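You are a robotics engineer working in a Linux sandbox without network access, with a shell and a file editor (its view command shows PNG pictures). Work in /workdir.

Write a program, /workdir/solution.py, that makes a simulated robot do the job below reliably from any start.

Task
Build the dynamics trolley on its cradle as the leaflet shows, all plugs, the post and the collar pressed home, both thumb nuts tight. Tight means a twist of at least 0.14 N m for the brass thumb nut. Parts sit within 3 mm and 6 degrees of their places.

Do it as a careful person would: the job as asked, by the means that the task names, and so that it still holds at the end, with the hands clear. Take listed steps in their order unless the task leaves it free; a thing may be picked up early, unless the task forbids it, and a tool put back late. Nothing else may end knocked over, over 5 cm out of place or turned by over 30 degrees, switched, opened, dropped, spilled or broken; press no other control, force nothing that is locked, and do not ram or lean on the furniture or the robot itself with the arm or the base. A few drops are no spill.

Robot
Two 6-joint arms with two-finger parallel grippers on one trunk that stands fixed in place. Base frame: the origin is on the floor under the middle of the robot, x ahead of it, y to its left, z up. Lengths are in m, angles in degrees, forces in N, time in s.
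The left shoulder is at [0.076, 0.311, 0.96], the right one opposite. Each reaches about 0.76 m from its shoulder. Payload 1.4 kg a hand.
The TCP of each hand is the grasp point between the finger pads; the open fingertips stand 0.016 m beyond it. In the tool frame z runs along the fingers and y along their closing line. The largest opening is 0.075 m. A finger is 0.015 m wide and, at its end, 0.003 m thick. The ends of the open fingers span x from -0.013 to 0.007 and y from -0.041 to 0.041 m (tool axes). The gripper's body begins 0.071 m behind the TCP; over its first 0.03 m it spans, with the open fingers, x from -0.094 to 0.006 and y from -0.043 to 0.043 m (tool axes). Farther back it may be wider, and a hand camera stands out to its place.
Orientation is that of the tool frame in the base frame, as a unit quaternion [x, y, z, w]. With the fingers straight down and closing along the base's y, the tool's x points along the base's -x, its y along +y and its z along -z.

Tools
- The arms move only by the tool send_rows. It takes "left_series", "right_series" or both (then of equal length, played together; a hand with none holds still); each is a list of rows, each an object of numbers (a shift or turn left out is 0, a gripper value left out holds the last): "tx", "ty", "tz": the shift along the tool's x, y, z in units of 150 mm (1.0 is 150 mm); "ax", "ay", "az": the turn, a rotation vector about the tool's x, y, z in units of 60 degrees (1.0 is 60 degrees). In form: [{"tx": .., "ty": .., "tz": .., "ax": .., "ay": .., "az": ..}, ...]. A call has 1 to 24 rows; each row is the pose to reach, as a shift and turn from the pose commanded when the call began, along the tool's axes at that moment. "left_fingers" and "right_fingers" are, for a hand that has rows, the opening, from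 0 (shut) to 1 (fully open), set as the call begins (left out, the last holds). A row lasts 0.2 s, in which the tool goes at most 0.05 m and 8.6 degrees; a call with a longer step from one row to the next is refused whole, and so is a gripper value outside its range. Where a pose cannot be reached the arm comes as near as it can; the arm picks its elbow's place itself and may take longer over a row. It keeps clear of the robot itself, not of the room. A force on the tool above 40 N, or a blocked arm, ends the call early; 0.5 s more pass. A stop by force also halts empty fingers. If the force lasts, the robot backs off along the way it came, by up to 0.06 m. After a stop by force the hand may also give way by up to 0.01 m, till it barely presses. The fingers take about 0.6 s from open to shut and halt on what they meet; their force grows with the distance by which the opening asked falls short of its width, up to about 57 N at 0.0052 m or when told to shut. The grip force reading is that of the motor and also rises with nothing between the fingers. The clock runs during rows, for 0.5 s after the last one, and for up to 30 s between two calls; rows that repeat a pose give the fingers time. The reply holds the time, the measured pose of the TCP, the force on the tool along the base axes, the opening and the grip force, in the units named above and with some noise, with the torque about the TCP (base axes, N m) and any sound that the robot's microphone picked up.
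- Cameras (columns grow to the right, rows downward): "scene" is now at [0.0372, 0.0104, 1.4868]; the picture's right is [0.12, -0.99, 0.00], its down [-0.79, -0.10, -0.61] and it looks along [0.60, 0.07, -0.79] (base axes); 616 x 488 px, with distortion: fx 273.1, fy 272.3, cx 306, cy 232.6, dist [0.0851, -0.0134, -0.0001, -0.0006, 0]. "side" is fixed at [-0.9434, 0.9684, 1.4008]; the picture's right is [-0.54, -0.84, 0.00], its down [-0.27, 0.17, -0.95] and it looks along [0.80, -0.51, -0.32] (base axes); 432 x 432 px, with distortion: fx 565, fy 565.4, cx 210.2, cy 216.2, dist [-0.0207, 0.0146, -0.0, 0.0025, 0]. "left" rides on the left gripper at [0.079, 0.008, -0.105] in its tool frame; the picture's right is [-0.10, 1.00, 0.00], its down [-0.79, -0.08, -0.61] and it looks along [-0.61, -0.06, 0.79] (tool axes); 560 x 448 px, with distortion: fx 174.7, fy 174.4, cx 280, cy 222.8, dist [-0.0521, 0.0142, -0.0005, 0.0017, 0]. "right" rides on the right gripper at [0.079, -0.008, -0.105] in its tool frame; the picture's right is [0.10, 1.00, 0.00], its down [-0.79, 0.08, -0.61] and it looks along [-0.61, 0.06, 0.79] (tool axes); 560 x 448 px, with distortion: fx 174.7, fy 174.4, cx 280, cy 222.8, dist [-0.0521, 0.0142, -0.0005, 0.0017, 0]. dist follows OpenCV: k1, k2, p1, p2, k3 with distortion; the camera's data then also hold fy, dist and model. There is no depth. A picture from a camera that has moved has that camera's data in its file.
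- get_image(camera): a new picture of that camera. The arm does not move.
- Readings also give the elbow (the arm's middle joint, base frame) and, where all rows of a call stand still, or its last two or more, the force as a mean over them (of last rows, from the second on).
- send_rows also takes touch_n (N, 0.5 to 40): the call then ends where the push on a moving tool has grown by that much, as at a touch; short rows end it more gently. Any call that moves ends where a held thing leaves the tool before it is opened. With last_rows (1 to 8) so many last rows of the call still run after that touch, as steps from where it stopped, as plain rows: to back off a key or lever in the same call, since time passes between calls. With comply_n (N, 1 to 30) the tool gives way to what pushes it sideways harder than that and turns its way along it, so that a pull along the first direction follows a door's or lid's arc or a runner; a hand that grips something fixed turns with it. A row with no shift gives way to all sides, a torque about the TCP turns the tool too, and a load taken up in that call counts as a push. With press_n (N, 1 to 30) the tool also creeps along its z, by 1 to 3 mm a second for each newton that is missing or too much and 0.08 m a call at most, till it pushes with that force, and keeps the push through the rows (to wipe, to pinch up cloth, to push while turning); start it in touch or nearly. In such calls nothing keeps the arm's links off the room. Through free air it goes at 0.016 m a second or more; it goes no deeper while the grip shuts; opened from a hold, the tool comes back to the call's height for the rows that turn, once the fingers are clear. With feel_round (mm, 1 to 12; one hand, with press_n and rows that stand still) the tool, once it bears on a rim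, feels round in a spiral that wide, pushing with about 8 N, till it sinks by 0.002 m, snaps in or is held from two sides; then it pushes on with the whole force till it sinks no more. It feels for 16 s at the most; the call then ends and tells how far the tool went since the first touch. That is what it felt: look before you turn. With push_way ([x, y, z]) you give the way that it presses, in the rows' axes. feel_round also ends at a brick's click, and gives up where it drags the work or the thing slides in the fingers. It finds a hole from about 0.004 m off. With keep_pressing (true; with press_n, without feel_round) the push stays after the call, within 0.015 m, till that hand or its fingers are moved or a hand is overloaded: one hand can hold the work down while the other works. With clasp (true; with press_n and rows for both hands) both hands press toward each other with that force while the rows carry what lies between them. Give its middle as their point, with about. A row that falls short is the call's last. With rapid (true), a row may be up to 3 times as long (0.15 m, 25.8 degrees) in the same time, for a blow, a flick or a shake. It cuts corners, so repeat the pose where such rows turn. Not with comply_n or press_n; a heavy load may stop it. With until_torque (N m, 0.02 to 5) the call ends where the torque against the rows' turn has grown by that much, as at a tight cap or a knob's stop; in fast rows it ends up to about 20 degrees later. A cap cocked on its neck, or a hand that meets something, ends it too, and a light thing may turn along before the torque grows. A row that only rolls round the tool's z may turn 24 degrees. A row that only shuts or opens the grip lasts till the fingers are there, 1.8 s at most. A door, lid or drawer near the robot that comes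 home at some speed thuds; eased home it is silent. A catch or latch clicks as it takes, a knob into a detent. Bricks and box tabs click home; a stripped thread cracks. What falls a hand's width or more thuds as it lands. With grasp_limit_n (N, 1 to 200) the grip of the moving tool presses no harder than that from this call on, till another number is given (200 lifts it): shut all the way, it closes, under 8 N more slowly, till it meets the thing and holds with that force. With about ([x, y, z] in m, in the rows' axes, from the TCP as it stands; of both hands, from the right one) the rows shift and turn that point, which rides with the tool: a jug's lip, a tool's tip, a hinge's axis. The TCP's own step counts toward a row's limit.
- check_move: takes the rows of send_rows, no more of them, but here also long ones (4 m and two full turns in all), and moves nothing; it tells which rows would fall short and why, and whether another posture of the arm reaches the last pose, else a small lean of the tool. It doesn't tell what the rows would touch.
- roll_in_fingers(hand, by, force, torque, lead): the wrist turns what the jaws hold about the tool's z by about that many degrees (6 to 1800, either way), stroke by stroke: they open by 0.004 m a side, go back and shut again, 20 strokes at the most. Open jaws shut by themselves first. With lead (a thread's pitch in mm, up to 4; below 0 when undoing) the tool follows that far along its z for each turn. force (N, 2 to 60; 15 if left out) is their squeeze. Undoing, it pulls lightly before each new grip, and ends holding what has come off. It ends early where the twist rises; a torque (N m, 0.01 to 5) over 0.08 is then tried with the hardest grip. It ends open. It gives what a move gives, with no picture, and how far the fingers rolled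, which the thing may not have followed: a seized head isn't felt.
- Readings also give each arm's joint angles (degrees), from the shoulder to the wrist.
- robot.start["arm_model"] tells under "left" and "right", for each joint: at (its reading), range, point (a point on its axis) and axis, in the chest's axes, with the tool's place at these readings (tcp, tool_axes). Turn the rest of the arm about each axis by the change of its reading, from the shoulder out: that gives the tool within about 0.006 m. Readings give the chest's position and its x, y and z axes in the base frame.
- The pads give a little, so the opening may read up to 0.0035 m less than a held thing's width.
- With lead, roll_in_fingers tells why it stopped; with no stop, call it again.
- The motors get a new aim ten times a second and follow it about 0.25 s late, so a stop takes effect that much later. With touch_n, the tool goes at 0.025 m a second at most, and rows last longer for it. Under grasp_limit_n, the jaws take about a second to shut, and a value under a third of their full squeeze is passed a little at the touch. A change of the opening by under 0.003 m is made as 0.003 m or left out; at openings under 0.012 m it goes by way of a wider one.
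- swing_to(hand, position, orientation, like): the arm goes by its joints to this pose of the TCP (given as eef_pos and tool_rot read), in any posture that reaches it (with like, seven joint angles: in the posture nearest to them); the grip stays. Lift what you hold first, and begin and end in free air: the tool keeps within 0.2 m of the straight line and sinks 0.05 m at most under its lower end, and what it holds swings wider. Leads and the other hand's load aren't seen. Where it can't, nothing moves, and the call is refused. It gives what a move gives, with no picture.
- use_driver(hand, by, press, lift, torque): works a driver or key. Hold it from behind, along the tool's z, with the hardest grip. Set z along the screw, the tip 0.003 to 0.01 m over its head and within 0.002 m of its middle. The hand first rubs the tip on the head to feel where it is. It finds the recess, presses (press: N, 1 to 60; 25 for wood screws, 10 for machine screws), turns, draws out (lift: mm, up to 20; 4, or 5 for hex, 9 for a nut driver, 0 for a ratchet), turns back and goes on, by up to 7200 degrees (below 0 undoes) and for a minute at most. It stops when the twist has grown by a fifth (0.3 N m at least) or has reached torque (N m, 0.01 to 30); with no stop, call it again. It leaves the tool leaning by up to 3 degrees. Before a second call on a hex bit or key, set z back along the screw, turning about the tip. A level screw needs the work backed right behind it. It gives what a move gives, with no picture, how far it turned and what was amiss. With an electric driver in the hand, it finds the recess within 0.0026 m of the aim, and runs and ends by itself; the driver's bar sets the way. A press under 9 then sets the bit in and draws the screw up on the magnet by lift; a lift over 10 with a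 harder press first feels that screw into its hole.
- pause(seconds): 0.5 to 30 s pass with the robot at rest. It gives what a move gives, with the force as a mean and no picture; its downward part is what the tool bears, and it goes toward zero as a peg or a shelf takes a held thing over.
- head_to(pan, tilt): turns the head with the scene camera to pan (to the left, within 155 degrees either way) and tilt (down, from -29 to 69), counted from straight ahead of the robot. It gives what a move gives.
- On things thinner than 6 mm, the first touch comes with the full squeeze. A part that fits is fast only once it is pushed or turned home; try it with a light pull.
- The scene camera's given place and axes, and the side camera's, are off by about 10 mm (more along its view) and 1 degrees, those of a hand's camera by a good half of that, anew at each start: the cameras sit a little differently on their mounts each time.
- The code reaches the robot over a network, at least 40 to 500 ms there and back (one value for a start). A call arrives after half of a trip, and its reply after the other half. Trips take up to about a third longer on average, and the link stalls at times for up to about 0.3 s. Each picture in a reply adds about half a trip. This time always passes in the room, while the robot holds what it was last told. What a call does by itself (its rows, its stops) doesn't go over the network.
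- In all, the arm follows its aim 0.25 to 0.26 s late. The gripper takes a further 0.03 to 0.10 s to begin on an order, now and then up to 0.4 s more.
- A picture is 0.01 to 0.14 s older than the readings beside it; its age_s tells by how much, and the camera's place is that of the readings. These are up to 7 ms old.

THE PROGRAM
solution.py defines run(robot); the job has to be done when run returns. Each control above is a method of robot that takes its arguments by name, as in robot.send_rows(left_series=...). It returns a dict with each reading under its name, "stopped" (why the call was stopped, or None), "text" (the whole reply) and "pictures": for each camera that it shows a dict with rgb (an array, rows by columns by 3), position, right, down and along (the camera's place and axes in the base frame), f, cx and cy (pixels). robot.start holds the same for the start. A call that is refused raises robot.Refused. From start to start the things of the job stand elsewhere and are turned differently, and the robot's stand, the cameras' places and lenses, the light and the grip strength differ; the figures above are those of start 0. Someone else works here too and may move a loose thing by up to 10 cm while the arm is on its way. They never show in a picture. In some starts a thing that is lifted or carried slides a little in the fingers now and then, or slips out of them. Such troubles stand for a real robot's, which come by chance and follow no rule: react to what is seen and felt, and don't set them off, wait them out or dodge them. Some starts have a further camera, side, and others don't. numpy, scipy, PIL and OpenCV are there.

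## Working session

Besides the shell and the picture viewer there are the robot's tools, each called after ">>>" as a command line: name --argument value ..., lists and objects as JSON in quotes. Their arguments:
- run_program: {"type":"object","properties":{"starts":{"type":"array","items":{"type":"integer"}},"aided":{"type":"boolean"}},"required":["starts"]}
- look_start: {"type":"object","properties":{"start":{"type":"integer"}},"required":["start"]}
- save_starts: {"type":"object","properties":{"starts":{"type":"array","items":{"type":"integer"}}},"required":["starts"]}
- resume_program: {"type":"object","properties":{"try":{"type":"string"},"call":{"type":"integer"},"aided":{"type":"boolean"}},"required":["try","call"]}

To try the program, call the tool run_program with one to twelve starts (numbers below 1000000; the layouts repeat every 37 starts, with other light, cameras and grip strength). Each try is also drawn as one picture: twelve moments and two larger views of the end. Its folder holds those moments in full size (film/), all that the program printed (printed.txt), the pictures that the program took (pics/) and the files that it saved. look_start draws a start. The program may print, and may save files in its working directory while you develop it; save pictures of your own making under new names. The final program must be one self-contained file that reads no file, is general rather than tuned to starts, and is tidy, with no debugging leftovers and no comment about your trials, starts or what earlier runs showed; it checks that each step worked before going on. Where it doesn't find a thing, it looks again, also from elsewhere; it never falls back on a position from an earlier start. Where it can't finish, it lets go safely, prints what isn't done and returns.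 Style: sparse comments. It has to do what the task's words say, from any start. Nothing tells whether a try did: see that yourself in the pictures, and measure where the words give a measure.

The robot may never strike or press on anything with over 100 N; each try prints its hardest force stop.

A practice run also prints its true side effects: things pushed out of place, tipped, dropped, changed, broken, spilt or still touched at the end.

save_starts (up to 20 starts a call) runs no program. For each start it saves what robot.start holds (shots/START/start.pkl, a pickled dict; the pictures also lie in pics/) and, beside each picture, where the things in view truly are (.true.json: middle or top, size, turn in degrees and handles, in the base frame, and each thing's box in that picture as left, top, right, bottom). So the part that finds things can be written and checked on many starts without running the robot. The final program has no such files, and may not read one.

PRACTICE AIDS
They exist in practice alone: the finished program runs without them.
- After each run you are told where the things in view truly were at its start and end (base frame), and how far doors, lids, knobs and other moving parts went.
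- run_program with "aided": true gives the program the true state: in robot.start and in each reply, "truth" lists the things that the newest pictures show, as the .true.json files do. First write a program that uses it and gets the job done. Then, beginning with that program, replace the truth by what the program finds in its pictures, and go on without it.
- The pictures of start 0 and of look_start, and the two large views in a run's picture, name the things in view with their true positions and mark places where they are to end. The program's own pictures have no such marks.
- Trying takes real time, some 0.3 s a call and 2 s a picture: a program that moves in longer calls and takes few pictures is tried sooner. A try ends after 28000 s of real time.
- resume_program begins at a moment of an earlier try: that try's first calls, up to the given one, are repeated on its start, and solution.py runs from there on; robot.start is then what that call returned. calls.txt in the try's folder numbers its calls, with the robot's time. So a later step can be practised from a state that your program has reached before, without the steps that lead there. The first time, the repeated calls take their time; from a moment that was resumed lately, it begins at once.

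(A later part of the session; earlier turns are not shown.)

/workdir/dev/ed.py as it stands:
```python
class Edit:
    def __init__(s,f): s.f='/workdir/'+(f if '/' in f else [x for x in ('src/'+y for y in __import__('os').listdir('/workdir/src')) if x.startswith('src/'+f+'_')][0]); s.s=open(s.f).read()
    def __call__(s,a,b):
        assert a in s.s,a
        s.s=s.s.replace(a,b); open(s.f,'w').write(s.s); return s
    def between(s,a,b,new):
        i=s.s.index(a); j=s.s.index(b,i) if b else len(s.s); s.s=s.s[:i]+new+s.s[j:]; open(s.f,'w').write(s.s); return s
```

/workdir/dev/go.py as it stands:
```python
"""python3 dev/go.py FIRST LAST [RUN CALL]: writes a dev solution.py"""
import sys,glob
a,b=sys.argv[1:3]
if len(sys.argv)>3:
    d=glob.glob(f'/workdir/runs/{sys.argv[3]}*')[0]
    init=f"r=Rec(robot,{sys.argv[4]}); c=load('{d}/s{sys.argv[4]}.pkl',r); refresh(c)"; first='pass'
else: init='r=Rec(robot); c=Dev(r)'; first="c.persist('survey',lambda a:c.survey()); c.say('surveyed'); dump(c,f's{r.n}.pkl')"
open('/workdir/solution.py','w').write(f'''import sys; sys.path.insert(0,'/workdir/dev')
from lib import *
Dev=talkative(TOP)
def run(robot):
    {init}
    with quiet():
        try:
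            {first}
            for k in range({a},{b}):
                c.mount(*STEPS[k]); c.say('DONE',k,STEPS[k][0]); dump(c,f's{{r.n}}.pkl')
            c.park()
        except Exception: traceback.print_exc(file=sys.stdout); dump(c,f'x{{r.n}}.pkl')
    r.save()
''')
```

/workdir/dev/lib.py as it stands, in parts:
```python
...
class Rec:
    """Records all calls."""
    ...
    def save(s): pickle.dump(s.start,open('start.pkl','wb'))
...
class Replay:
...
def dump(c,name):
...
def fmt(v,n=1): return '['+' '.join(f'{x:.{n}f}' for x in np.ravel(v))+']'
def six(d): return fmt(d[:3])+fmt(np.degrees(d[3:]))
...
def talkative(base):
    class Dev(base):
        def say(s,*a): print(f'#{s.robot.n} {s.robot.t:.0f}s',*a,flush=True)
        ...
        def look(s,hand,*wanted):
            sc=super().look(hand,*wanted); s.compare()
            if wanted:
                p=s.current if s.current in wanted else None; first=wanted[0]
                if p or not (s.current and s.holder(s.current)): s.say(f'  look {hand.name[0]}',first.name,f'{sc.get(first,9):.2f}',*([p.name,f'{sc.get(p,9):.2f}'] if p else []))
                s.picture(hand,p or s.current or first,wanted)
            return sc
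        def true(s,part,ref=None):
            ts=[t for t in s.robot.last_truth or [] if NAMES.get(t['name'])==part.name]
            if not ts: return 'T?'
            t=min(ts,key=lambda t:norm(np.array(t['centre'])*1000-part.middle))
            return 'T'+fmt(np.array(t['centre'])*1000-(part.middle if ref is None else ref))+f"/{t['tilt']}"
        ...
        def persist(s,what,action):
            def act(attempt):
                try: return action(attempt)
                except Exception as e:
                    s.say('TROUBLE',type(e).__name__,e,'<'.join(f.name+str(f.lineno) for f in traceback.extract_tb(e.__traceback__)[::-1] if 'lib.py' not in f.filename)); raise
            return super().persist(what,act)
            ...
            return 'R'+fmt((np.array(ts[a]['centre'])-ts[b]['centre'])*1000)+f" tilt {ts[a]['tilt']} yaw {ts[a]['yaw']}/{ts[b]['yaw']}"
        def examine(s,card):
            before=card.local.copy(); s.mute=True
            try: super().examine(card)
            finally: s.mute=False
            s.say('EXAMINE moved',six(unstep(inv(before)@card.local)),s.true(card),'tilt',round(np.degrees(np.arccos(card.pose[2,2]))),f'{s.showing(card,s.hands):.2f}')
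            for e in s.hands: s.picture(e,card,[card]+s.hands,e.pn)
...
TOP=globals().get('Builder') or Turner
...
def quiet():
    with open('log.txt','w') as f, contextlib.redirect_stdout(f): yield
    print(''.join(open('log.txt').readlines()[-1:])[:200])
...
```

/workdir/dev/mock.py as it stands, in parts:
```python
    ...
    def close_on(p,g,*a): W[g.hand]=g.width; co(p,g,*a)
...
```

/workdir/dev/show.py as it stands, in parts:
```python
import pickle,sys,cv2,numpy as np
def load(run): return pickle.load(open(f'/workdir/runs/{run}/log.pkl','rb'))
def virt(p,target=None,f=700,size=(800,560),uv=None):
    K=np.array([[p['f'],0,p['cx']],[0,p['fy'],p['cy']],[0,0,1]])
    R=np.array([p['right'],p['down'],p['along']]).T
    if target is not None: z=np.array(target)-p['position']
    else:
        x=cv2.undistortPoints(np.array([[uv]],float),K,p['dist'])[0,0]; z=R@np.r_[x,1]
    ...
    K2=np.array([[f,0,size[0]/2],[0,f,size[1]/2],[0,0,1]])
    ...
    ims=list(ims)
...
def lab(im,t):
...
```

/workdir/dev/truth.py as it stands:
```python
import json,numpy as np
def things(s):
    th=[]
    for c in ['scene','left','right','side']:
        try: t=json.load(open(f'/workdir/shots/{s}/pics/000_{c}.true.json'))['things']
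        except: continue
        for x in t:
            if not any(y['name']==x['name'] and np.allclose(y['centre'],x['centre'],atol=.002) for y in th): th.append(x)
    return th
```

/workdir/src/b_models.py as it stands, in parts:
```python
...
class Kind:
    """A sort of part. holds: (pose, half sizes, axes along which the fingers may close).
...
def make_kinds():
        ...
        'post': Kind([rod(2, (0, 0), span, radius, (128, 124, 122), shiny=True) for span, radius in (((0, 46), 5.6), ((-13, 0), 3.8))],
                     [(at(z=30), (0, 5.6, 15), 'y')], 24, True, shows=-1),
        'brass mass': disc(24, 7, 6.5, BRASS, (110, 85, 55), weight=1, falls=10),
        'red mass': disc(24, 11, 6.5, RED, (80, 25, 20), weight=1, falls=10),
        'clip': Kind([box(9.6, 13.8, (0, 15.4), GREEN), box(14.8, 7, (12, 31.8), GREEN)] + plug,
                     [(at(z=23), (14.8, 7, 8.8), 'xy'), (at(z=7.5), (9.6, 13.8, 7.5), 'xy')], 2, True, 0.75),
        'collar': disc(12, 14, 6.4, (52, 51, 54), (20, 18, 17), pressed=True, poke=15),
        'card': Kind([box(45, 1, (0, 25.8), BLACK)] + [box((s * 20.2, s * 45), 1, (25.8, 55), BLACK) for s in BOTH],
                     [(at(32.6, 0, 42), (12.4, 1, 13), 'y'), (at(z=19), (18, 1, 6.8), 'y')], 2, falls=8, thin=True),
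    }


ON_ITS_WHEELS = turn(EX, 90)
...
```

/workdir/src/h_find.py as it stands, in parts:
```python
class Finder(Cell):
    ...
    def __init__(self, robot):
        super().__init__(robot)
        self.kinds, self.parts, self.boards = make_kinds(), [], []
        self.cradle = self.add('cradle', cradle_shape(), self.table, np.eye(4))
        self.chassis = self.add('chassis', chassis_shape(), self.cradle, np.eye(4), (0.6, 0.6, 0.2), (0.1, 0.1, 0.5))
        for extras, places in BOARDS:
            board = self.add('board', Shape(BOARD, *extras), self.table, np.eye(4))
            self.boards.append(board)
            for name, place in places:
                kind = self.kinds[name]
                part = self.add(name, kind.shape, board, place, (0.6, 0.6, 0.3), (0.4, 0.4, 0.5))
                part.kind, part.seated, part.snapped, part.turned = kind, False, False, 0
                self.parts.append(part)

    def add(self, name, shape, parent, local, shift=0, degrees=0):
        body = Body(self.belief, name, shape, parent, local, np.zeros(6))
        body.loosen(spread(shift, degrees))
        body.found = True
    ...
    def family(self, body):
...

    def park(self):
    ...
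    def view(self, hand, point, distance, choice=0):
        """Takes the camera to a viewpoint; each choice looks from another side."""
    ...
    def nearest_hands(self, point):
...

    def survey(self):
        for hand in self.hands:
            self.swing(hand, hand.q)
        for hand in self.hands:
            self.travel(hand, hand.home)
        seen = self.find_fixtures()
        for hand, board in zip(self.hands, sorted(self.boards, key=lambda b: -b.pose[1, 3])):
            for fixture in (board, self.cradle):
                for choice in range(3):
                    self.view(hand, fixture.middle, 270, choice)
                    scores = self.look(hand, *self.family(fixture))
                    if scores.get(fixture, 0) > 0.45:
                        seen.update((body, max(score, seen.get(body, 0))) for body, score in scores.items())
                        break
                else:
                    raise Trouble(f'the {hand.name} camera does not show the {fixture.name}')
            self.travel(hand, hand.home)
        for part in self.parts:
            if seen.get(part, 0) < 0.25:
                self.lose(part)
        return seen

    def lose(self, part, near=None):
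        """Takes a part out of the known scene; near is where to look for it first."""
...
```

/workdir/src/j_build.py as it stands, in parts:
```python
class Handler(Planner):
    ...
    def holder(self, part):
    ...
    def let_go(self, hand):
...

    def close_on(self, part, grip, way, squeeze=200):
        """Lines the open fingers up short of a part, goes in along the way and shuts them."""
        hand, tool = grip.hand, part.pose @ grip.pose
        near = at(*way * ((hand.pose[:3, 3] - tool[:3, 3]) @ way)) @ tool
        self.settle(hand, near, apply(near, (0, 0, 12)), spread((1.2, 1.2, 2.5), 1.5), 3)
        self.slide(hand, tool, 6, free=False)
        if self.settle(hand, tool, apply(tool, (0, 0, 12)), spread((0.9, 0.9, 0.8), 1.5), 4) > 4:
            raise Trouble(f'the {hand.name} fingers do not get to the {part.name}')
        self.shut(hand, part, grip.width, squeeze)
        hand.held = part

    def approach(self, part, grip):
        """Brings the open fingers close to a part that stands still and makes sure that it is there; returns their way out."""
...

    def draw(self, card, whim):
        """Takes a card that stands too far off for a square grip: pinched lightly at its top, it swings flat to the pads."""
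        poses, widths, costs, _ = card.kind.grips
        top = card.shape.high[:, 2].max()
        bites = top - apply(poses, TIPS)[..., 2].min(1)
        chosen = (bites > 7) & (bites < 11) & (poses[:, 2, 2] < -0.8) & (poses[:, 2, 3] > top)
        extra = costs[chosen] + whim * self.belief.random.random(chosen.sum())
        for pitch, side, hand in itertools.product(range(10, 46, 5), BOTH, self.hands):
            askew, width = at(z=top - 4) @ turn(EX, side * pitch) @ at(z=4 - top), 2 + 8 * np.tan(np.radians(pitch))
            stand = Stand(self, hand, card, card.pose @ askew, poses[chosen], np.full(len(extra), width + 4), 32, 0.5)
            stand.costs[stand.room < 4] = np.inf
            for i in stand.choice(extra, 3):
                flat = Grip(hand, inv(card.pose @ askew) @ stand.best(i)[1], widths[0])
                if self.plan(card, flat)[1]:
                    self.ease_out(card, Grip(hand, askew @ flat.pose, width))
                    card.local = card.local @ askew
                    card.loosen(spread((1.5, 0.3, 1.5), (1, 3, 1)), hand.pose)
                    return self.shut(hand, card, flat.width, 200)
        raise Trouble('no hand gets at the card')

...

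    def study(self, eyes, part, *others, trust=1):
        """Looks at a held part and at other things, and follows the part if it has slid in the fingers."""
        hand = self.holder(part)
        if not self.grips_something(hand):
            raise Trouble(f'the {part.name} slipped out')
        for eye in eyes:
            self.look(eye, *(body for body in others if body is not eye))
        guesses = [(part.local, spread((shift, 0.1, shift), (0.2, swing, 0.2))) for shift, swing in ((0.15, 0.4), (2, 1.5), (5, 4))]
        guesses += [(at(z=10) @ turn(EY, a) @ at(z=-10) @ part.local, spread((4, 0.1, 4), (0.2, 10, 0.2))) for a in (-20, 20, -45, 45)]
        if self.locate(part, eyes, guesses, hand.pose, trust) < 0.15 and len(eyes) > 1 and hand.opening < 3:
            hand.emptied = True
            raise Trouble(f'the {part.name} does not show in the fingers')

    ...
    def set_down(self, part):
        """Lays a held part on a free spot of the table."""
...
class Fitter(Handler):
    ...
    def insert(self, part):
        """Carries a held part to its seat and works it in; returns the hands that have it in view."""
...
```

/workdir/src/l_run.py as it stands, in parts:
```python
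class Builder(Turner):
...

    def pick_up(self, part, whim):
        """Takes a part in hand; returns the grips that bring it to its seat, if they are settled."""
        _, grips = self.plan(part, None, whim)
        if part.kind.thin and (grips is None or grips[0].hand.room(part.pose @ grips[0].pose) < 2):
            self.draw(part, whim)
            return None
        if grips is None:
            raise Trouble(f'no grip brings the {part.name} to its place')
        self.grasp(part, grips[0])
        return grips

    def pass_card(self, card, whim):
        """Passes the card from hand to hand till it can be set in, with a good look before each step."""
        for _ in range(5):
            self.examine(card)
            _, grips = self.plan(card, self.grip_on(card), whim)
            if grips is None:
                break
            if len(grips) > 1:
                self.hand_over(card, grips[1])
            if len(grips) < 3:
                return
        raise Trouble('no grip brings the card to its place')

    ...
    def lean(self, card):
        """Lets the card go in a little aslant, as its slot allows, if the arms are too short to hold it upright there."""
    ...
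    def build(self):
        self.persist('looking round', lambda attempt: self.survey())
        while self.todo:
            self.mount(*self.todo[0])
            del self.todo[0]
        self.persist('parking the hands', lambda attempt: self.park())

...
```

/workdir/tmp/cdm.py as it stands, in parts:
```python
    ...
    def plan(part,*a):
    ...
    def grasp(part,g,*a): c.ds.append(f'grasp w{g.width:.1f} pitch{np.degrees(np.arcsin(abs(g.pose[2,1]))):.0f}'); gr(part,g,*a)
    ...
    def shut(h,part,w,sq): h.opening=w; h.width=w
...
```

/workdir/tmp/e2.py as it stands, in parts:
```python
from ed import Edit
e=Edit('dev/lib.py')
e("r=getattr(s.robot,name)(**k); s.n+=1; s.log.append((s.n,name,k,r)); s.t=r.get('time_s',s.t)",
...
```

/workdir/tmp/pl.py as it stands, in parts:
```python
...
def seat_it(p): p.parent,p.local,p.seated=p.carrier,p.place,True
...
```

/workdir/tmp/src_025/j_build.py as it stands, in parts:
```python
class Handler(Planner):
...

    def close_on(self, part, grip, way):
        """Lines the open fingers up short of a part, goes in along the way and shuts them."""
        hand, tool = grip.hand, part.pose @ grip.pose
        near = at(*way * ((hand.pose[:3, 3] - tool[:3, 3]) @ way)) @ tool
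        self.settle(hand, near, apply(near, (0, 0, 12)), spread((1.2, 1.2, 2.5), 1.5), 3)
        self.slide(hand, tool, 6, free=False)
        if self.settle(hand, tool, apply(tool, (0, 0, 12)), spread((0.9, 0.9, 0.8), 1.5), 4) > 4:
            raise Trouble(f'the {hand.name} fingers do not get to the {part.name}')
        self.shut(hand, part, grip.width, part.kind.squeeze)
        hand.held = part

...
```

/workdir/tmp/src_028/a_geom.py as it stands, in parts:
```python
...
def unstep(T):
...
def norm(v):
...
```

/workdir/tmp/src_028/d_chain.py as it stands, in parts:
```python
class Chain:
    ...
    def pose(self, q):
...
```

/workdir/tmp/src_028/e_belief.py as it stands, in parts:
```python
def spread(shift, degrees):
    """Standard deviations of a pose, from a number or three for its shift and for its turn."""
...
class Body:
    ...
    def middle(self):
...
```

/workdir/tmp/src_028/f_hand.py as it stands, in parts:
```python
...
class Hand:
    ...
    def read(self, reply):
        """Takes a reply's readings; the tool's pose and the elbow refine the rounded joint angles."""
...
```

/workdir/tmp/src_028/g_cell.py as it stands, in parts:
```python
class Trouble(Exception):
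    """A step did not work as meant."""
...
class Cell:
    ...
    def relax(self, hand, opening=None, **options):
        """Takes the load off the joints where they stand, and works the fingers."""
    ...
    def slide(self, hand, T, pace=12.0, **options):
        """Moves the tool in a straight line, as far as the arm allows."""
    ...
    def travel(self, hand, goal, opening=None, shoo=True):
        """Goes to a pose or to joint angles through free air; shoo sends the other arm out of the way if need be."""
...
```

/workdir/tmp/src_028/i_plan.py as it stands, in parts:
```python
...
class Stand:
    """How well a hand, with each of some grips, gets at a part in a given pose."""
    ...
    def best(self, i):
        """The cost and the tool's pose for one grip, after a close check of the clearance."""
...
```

```bash
cd /workdir; for r in 027_start21 027_start6 028_start38 028_start46 028_start57; do echo == $r; grep -B4 -A8 "left the tool" runs/$r/log.txt | cut -c1-190 | head -30; done
```

```text
== 027_start21
#465 826s   look r board 0.69 buffer 0.69
#472 835s   settle 1.13 in 4
#473 837s   closed 16.4/17.4 [-1.2 -0.3 -0.6][-0.2 0.1 0.1]
#474 837s   look r board 0.70 buffer 0.60
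#476 842s    TEXT stopped in row 6 (right hand): the held thing left the tool; the commanded pose is now the measured one [-6.8 1.3 -0.9]
#476 842s FOLLOW [14.4 48.4 68.8 36.1 95.8 13.9] [-25.4 5.7 -20.0 13.5 -11.1 -19.2]
#476 842s TROUBLE Trouble the right arm stopped: stopped in row 6 (right hand): the held thing left the tool; the commanded pose is now the measured one send129<follow143<travel205<insert232
Fitting the buffer, attempt 1: the right arm stopped: stopped in row 6 (right hand): the held thing left the tool; the commanded pose is now the measured one.
#485 855s   look r cradle 9.00
#488 866s   look r cradle 9.00
#488 866s inspect buffer [587.0 -488.0 758.0] True [575.7 -479.3 779.5][-162.1 75.0 1.9]
#488 866s PLAN buffer 13.4 [('r', 17, 31), ('l', 17, 109)] 1s
#491 875s   look r board 0.74 buffer 0.66
#493 877s   look r board 0.75 buffer 0.61
#500 886s   closed 17.1/17.4 [0.3 -0.2 -0.3][-0.1 0.1 -0.2]
#501 886s   look r board 0.76 buffer 0.59
== 027_start6
#659 951s   look l cradle 0.56 nut 0.73
#662 954s   settle 1.58 in 3
#667 959s   closed 20.6/21.0 [-0.2 -1.5 -0.6][-0.2 -0.0 0.2]
#668 959s   look l cradle 0.54 nut 0.72
#670 964s    TEXT stopped in row 5 (left hand): the held thing left the tool; the commanded pose is now the measured one [-0.7 -0.6 -0.9]
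#670 964s FOLLOW [25.4 29.1 108.3 -7.3 99.2 5.3] [-4.4 20.2 -56.1 59.4 -8.9 6.8]
#670 964s TROUBLE Trouble the left arm stopped: stopped in row 5 (left hand): the held thing left the tool; the commanded pose is now the measured one send129<follow143<travel205<insert232<b
Fitting the nut, attempt 2: the left arm stopped: stopped in row 5 (left hand): the held thing left the tool; the commanded pose is now the measured one.
#679 977s   look l cradle 0.48
#682 985s   look l cradle 0.63
#682 985s inspect nut [608.0 112.0 758.0] False [0.0 -0.0 -1260.0][-0.0 -0.0 0.0]
#689 996s TROUBLE Trouble the nut was not found search245<refind258<bring22<fit90
Fitting the nut, attempt 3: the nut was not found.
#695 1004s   look l cradle 0.52
#698 1012s   look l cradle 0.63
#698 1012s inspect nut [605.0 112.0 758.0] False [0.0 -0.0 -1260.1][-0.0 -0.0 0.0]
== 028_start38
#1110 1901s   look r board 0.69 red mass 0.81
#1112 1904s   look r board 0.69 red mass 0.80
#1115 1909s   closed 46.9/48.0 [-0.6 0.1 0.4][0.1 -0.1 0.1]
#1116 1909s   look r board 0.69 red mass 0.77
#1117 1912s    TEXT stopped in row 7 (right hand): the held thing left the tool; the commanded pose is now the measured one [-2.2 -0.9 -1.0]
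#1117 1912s FOLLOW [-23.1 29.4 104.9 36.5 90.9 3.9] [0.1 -0.1 -0.5 0.3 0.1 0.2]
#1117 1912s TROUBLE Trouble the right arm stopped: stopped in row 7 (right hand): the held thing left the tool; the commanded pose is now the measured one send129<follow145<slide160<grasp76<
Fitting the red mass, attempt 1: the right arm stopped: stopped in row 7 (right hand): the held thing left the tool; the commanded pose is now the measured one.
#1126 1928s   look r cradle 0.77
#1128 1934s   look r cradle 0.58
#1128 1934s inspect red mass [419.0 -458.0 758.0] True [416.3 -442.0 763.3][-1.4 9.5 -41.5]
#1128 1934s PLAN red mass 2.4 [('r', 48, 1)] 1s
#1130 1939s   TRUTH red mass [-6 -5 7] [0.41, -0.447, 0.777] -174.0 24
#1130 1939s   look r buffer 0.73 red mass 0.24
#1130 1939s TROUBLE Trouble the red mass is not where it was approach67<grasp71<bring31<fit99
Fitting the red mass, attempt 2: the red mass is not where it was.
== 028_start46
#95 174s   look l board 0.85 ballast 0.53
#97 176s   look l board 0.85 ballast 0.57
#104 185s   closed 59.4/60.0 [-1.2 -0.0 0.3][0.1 -0.4 -0.1]
#105 185s   look l board 0.81 ballast 0.68
#107 190s    TEXT stopped in row 5 (left hand): the held thing left the tool; the commanded pose is now the measured one [-0.7 0.4 -0.2]
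#107 190s FOLLOW [36.7 52.1 74.4 9.0 119.1 23.9] [-40.9 -29.1 35.4 -16.4 -33.0 -29.4]
#107 190s TROUBLE Trouble the left arm stopped: stopped in row 5 (left hand): the held thing left the tool; the commanded pose is now the measured one send129<follow145<travel204<insert232<b
Fitting the ballast, attempt 1: the left arm stopped: stopped in row 5 (left hand): the held thing left the tool; the commanded pose is now the measured one.
#116 204s   look l cradle 0.72
#118 210s   look l cradle 0.72
#118 210s inspect ballast [554.0 367.0 758.0] True [540.9 350.1 761.4][-0.3 0.2 -84.8]
#118 210s PLAN ballast 4.3 [('l', 60, 50)] 0s
#120 215s   look l wheel set 0.68 ballast 0.52
#122 217s   TRUTH brass mass [-10 0 1] [0.514, -0.312, 0.776] -173.0 0
#122 217s   look l wheel set 0.60 ballast 0.57
#125 221s   settle 1.52 in 3
== 028_start57
#1619 2782s   look r board 0.69 red mass 0.68
#1621 2785s   look r board 0.77 red mass 0.58
#1624 2791s   closed 45.8/48.0 [-1.4 1.0 -0.5][-0.2 -0.4 -0.2]
#1625 2791s   look r board 0.71 red mass 0.51
#1626 2793s    TEXT stopped in row 6 (right hand): the held thing left the tool; the commanded pose is now the measured one [0.5 0.0 -3.2]
#1626 2793s FOLLOW [-5.6 19.6 128.9 -13.8 95.3 5.4] [-0.1 -0.1 -0.5 -0.7 -0.1 0.0]
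#1626 2793s TROUBLE Trouble the right arm stopped: stopped in row 6 (right hand): the held thing left the tool; the commanded pose is now the measured one send129<follow145<slide160<grasp76<
Fitting the red mass, attempt 1: the right arm stopped: stopped in row 6 (right hand): the held thing left the tool; the commanded pose is now the measured one.
#1635 2809s   look r cradle 0.73
#1637 2814s   look r cradle 0.55
#1637 2814s inspect red mass [512.0 -359.0 758.0] True [502.9 -356.7 763.1][13.7 6.8 149.1]
#1637 2814s PLAN red mass 4.2 [('r', 48, 29)] 1s
#1639 2819s   TRUTH red mass [-10 4 10] [0.493, -0.352, 0.78] -176.0 18
#1639 2819s   look r buffer 0.56 red mass 0.15
#1639 2819s TROUBLE Trouble the red mass is not where it was approach67<grasp71<bring31<fit99
Fitting the red mass, attempt 2: the red mass is not where it was.
```

```bash
cd /workdir; cp -r src tmp/src_031; cat > tmp/e32.py <<'E'
from ed import Edit
b=Edit('b')
b("""(at(z=19), (18, 1, 6.8), 'y')], 2, falls=8, thin=True),
""","""(at(z=19), (18, 1, 6.8), 'y')], 2, falls=8, thin=True),
        'stand': Kind([rod(2, (0, 0), span, radius, WOOD, drawn=False) for span, radius in (((0, 10), 12), ((10, 16), 4.7))],
                      [(at(z=5), (0, 12, 5), 'y')], 24, shows=-1),
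""")
h=Edit('h')
h("""                self.parts.append(part)

""","""                self.parts.append(part)
        self.knob = self.add('stand', self.kinds['stand'].shape, self.boards[1], at(0, -25, 22))
        self.knob.kind = self.kinds['stand']

""")
h.between("        for hand, board in zip(self.hands, sorted(","        for part in self.parts:\n            if seen","""        for hand, board in zip(self.hands, sorted(self.boards, key=lambda b: -b.pose[1, 3])):
            for fixture in (board, self.cradle):
                seen.update((body, max(score, seen.get(body, 0))) for body, score in self.look_over(hand, fixture).items())
            self.travel(hand, hand.home)
""")
h("""    def survey(self):""","""    def look_over(self, hand, fixture):
        for choice in range(3):
            self.view(hand, fixture.middle, 270, choice)
            scores = self.look(hand, *self.family(fixture))
            if scores.get(fixture, 0) > 0.45:
                return scores
        raise Trouble(f'the {hand.name} camera does not show the {fixture.name}')

    def survey(self):""")
h("""                self.lose(part)
        return seen
""","""                self.lose(part)
        for board in self.boards:
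            board.place = inv(self.cradle.pose) @ board.pose
""")
j=Edit('j')
j("def close_on(self, part, grip, way, squeeze=200):","def close_on(self, part, grip, way):")
j("self.shut(hand, part, grip.width, squeeze)","self.shut(hand, part, grip.width, 200)")
j.between("    def draw(self, card, whim):","    def study(","""    def shift_board(self, way, whim):
        \"\"\"Slides the emptied board over the table by the stand in its middle.\"\"\"
        knob, board = self.knob, self.knob.parent
        hand, (poses, widths, costs, _) = self.nearest_hands(knob.middle)[0], knob.kind.grips
        stand = Stand(self, hand, knob, knob.pose, poses, widths, 24, 1)
        stand.costs[hand.room(at(*way) @ stand.tools) < 8] = np.inf
        chosen = stand.choice(costs + whim * self.belief.random.random(len(costs)), 1)
        if not chosen:
            raise Trouble('no hand can shift the board')
        grip = Grip(hand, inv(knob.pose) @ stand.best(chosen[0])[1], widths[chosen[0]])
        self.close_on(knob, grip, self.approach(knob, grip))
        start, lead = hand.pose, 0
        try:
            for _ in range(4):
                self.slide(hand, at(*way + lead) @ start, 6, free=False)
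                short = (way - (hand.pose - start)[:3, 3]) * (1, 1, 0)
                if norm(short) < 8:
                    break
                lead = np.clip(lead + short, -40, 40)
            self.relax(hand)
        finally:
            moved = (hand.pose - start)[:3, 3] * (1, 1, 0)
            board.put(self.table, at(*moved) @ board.local, spread((6, 6, 0.2), (0.05, 0.05, 5)))
        self.let_go(hand)
        self.look_over(hand, board)

    def draw_near(self, card, whim):
        \"\"\"Draws the card's board closer if the arms are too short to take the card by its faces.\"\"\"
        poses, widths, *_ = card.kind.grips
        inward = -card.parent.pose[:3, 1]

        def room(pull):
            stands = [Stand(self, hand, card, at(*pull * inward) @ card.pose, poses, widths, 32, 1) for hand in self.hands]
            return max(stand.room[stand.costs < np.inf].max(initial=0) for stand in stands)

        if room(0) < 10:
            self.shift_board(next((pull for pull in range(20, 130, 10) if room(pull - 10) > 14), 130) * inward, whim)

    def put_back(self, attempt):
        \"\"\"Returns the board to where it stood, if it has been drawn closer.\"\"\"
        board = self.knob.parent
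        for _ in range(3):
            way = (self.cradle.pose @ board.place - board.pose)[:3, 3] * (1, 1, 0)
            if norm(way) < 15:
                return
            self.look_over(self.nearest_hands(board.middle)[0], board)
            self.shift_board(way, 0.5 * attempt)
        raise Trouble('the board is not back in its place')

""")
l=Edit('l')
l.between("    def pick_up(self","    def pass_card","""    def pick_up(self, part, whim):
        \"\"\"Takes a part in hand; returns the grips that bring it to its seat.\"\"\"
        if part.kind.thin and part.parent is self.knob.parent:
            self.draw_near(part, whim)
        _, grips = self.plan(part, None, whim)
        if grips is None:
            raise Trouble(f'no grip brings the {part.name} to its place')
        self.grasp(part, grips[0])
        return grips

""")
l("""        self.persist('parking the hands', lambda""","""        self.persist('putting the board back', self.put_back)
        self.persist('parking the hands', lambda""")
E
PYTHONPATH=dev python3 tmp/e32.py; cat tmp/cdm.py; cat dev/mock.py
```

```text
import sys; sys.path.insert(0,'/workdir/dev')
from mock import *
for s in map(int,sys.argv[1:]):
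    c=mock(world(s,0,Builder)); t=time.time(); pl=c.plan; c.ds=[]
    for k in range(16): seat_it(assign(c,k))
    p=assign(c,16); c.current=p
    def plan(part,*a):
        r=pl(part,*a); c.ds.append(desc(c,part,part.carrier.pose@part.place,r[1])); return r
    c.plan=plan
    gr=c.grasp
    def grasp(part,g,*a): c.ds.append(f'grasp w{g.width:.1f} pitch{np.degrees(np.arcsin(abs(g.pose[2,1]))):.0f}'); gr(part,g,*a)
    c.grasp=grasp
    sh=c.shut
    def shut(h,part,w,sq): h.opening=w; h.width=w
    c.shut=shut
    try:
        c.lean(p); c.ds.append(f'lean{np.degrees(rotvec(p.place)[0]):.1f}'); c.bring(p,0); res='ok '+c.seen
    except Trouble as e: res=f'!!{e}@'+'<'.join(f.name+str(f.lineno) for f in traceback.extract_tb(e.__traceback__)[1:5])
    print(s,c.cradle.pose[:2,3].round(-1).astype(int),c.ds,res,round(time.time()-t),flush=True)
import sys; sys.path.insert(0,'/workdir/tmp')
from pl import *
def mock(c,verbose=False):
    W={}
    def follow(hand,path,**k):
        hand.q=hand.aim=path[-1]; c.rows=getattr(c,'rows',0)+len(path)
        if k.get('opening') is not None: hand.opening=k['opening']
    def send(hand,aims,opening=None,**k):
        if opening is not None: hand.opening=opening or W[hand]
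    co,w=c.close_on,c.watch
    def close_on(p,g,*a): W[g.hand]=g.width; co(p,g,*a)
    def watch(hand,part,*a):
        t=time.time(); r=w(hand,part,*a); s=[part.pose[:3,3]-h.camera.pose[:3,3] for h in [hand]+r]
        c.seen=(f'{norm(s[1]):.0f}mm{np.degrees(np.arccos(unit(s[0])@unit(s[1]))):.0f}d' if r else 'NOEYE')+(f'({time.time()-t:.0f}s)' if time.time()-t>4 else '')
        if part.kind.thin: c.seen+=f' face{abs(unit(s[-1])@hand.pose[:3,1]):.2f}'; getattr(c,'ds',[]).append('W'+c.seen)
        return r
    c.follow,c.send,c.close_on,c.watch=follow,send,close_on,watch
    c.look=lambda h,*w:{b:1 for b in w}; c.swing=lambda *a:None; c.settle=lambda *a,**k:0; c.push=lambda *a,**k:None; c.study=lambda *a,**k:None; c.review=lambda *a:1; c.has_entered=lambda p:True; c.sweep=c.zigzag=lambda *a:None; c.locate=lambda *a,**k:1; c.gauge=lambda p:0
    return c
```

```bash
cd /workdir; cat > tmp/e33.py <<'E'
from ed import Edit
j=Edit('j')
j.between("    def put_back(self","    def study(","""    def put_back(self, attempt):
        \"\"\"Returns the board to where it stood, if it has been drawn closer.\"\"\"
        board = self.knob.parent

        def way():
            return (self.cradle.pose @ board.place - board.pose)[:3, 3] * (1, 1, 0)

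        if norm(way()) > 15:
            self.shift_board(way(), 0.5 * attempt)
        if norm(way()) > 22:
            raise Trouble('the board is not back in its place')

""")
d=Edit('dev/lib.py')
d("        def examine(s,card):","""        def shift_board(s,way,whim):
            b=s.knob.parent; before=b.pose; s.say('SHIFT',fmt(way,0))
            super().shift_board(way,whim); s.say('SHIFTED',six(unstep(inv(before)@b.pose)),'off',six(unstep(inv(s.cradle.pose@b.place)@b.pose)))
        def examine(s,card):""")
g=Edit('dev/go.py')
g("            c.park()","            c.persist('board',c.put_back); c.park(); c.say('END')")
E
PYTHONPATH=dev python3 tmp/e33.py; cd tmp; python3 - <<'E'
import re
s=open('cdm.py').read()
s=s.replace("    try:\n","""    for b in c.boards: b.place=inv(c.cradle.pose)@b.pose
    sb=c.shift_board
    def shift(way,whim): c.ds.append('shift'+fmt(way,0)); sb(way,whim)
    c.shift_board=shift
    try:
""").replace("res='ok '+c.seen","seat_it(p); c.put_back(0); c.park(); res='ok '+c.seen")
open('cdm.py','w').write(s)
E
(OMP_NUM_THREADS=1 python3 cdm.py 14 21 2 5 6 9 11 15 16 > o1.txt 2>&1 &  OMP_NUM_THREADS=1 python3 cdm.py 17 20 29 30 31 33 34 35 28 3 0 > o2.txt 2>&1; wait); cat o1.txt o2.txt
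```

```text
14 [590  50] ['lean1.5', 'shift[-129 -18 -0]', '20RyLy70', 'grasp w2.0 pitch0', 'W139mm68d face0.90', '30RyLy70', 'W155mm94d face0.96', 'shift[129 18 0]'] ok 155mm94d face0.96 6
21 [590 -50] ['lean0.0', 'shift[-130 7 -0]', '10RyLy60', 'grasp w2.0 pitch0', 'W140mm71d face0.89', '30RyLy60', 'W156mm86d face0.99', 'shift[130 -7 0]'] ok 156mm86d face0.99 6
2 [590  50] ['lean1.5', 'shift[-70 5 -0]', '20RyLy70', 'grasp w2.0 pitch0', 'W139mm68d face0.90', '30RyLy70', 'W157mm94d face1.00', 'shift[70 -5 0]'] ok 157mm94d face1.00 5
5 [ 540 -100] ['lean0.0', 'shift[-50 -1 -0]', '30Ry30', 'grasp w2.0 pitch0', 'W129mm74d face0.97', 'shift[50 1 0]'] ok 129mm74d face0.97 2
6 [540  50] ['lean0.0', 'shift[-50 -0 -0]', '30RyLy30', 'grasp w2.0 pitch0', 'W133mm82d face0.98', '15RyLy30', 'W156mm89d face1.00', 'shift[50 0 0]'] ok 156mm89d face1.00 4
9 [590   0] ['lean0.0', 'shift[-89 -11 -0]', '20RyLy70', 'grasp w2.0 pitch0', 'W135mm77d face0.96', '30RyLy70', 'W156mm92d face1.00', 'shift[89 11 0]'] ok 156mm92d face1.00 4
11 [590  50] ['lean1.5', 'shift[-100 5 -0]', '20RyLy70', 'grasp w2.0 pitch0', 'W139mm68d face0.90', '30RyLy70', 'W157mm95d face1.00', 'shift[100 -5 0]'] ok 157mm95d face1.00 5
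15 [590 -50] ['lean0.0', 'shift[-100 -0 -0]', '10RyLy60', 'grasp w2.0 pitch0', 'W140mm71d face0.89', '30RyLy60', 'W156mm86d face0.99', 'shift[100 0 0]'] ok 156mm86d face0.99 6
16 [590   0] ['lean0.0', 'shift[-109 -11 -0]', '20RyLy70', 'grasp w2.0 pitch0', 'W135mm77d face0.96', '30RyLy70', 'W156mm92d face1.00', 'shift[109 12 0]'] ok 156mm92d face1.00 4
17 [540 100] ['lean0.0', 'shift[-30 -2 -0]', '30RyLy40', 'grasp w2.0 pitch0', 'W133mm82d face0.98', '15RyLy40', 'W156mm90d face0.99', 'shift[30 2 0]'] ok 156mm90d face0.99 7
20 [540  50] ['lean0.0', 'shift[-70 -2 -0]', '20RyLy50', 'grasp w2.0 pitch0', 'W133mm81d face0.97', '15RyLy50', 'W156mm89d face1.00', 'shift[70 2 0]'] ok 156mm89d face1.00 9
29 [540 -50] ['lean0.0', 'shift[-70 -5 -0]', '30Ry30', 'grasp w2.0 pitch0', 'W129mm77d face0.96', 'shift[70 5 0]'] ok 129mm77d face0.96 2
30 [590 100] ['lean4.5', 'shift[-79 -13 -0]', '0RyLyRyLy40', 'grasp w2.0 pitch0', 'W134mm77d face0.96', '30RyLyRyLy40', 'W135mm80d face0.95', '30LyRyLy40', 'W128mm80d face0.97', '30RyLy40', 'W158mm84d face1.00', 'shift[79 13 0]'] ok 158mm84d face1.00 8
31 [540 100] ['lean0.0', 'shift[-80 -1 -0]', '30RyLy40', 'grasp w2.0 pitch0', 'W133mm82d face0.98', '15RyLy40', 'W156mm90d face0.99', 'shift[80 1 0]'] ok 156mm90d face0.99 6
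33 [590 -50] ['lean0.0', 'shift[-90 -2 -0]', '10RyLy60', 'grasp w2.0 pitch0', 'W140mm71d face0.89', '30RyLy60', 'W156mm86d face0.99', 'shift[90 2 0]'] ok 156mm86d face0.99 6
34 [540 100] ['lean0.0', 'shift[-40 -2 -0]', '30RyLy40', 'grasp w2.0 pitch0', 'W133mm82d face0.98', '15RyLy40', 'W156mm91d face0.99', 'shift[40 2 0]'] ok 156mm91d face0.99 6
35 [590   0] ['lean0.0', 'shift[-80 -6 -0]', '20RyLy70', 'grasp w2.0 pitch0', 'W135mm77d face0.96', '30RyLy70', 'W156mm92d face1.00', 'shift[80 6 0]'] ok 156mm92d face1.00 4
28 [490 -50] ['lean0.0', 'shift[-20 -0 -0]', '30Ry30', 'grasp w2.0 pitch0', 'W129mm81d face0.97', 'shift[20 0 0]'] ok 129mm81d face0.97 2
3 [490 100] ['lean0.0', '30RyLy40', 'grasp w2.0 pitch0', 'W140mm78d face0.90', '15RyLy40', 'W156mm96d face0.86'] ok 156mm96d face0.86 6
0 [540 100] ['lean0.0', '30RyLy40', 'grasp w2.0 pitch0', 'W133mm82d face0.98', '15RyLy40', 'W156mm91d face0.99'] ok 156mm91d face0.99 6
```

```bash
cd /workdir; cat > solution.py <<'E'
import sys; sys.path.insert(0,'/workdir/dev')
from lib import *
Dev=talkative(TOP)
def run(robot):
    r=Rec(robot); c=Dev(r)
    with quiet():
        try:
            c.persist('survey',lambda a:c.survey()); c.say('surveyed')
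            m=c.current=[p for p in c.parts if p.name=='brass mass'][1]
            m.carrier,m.place,m.travel=c.chassis,at(60,0,90),10
            c.persist('mass',lambda a:(c.grasp(m,c.plan(m)[1][0]),c.set_down(m)))
            card=c.current=[p for p in c.parts if p.name=='card'][0]
            card.carrier,card.place,card.travel=c.chassis,at(-90,0,65+11+15.4),16.4
            c.lean(card)
            c.persist('card',lambda a:c.pick_up(card,.5*a)); c.say('PICKED',c.true(card))
            c.persist('pass',lambda a:c.pass_card(card,.5*a)); c.say('PASSED',c.true(card))
            if c.holder(card) is c.hands[1]: c.set_down(card)
            c.persist('board',c.put_back); c.park(); c.say('DONE')
        except Exception: traceback.print_exc(file=sys.stdout); dump(c,f'x{r.n}.pkl')
    r.save()
E
```

```text
(no output)
```

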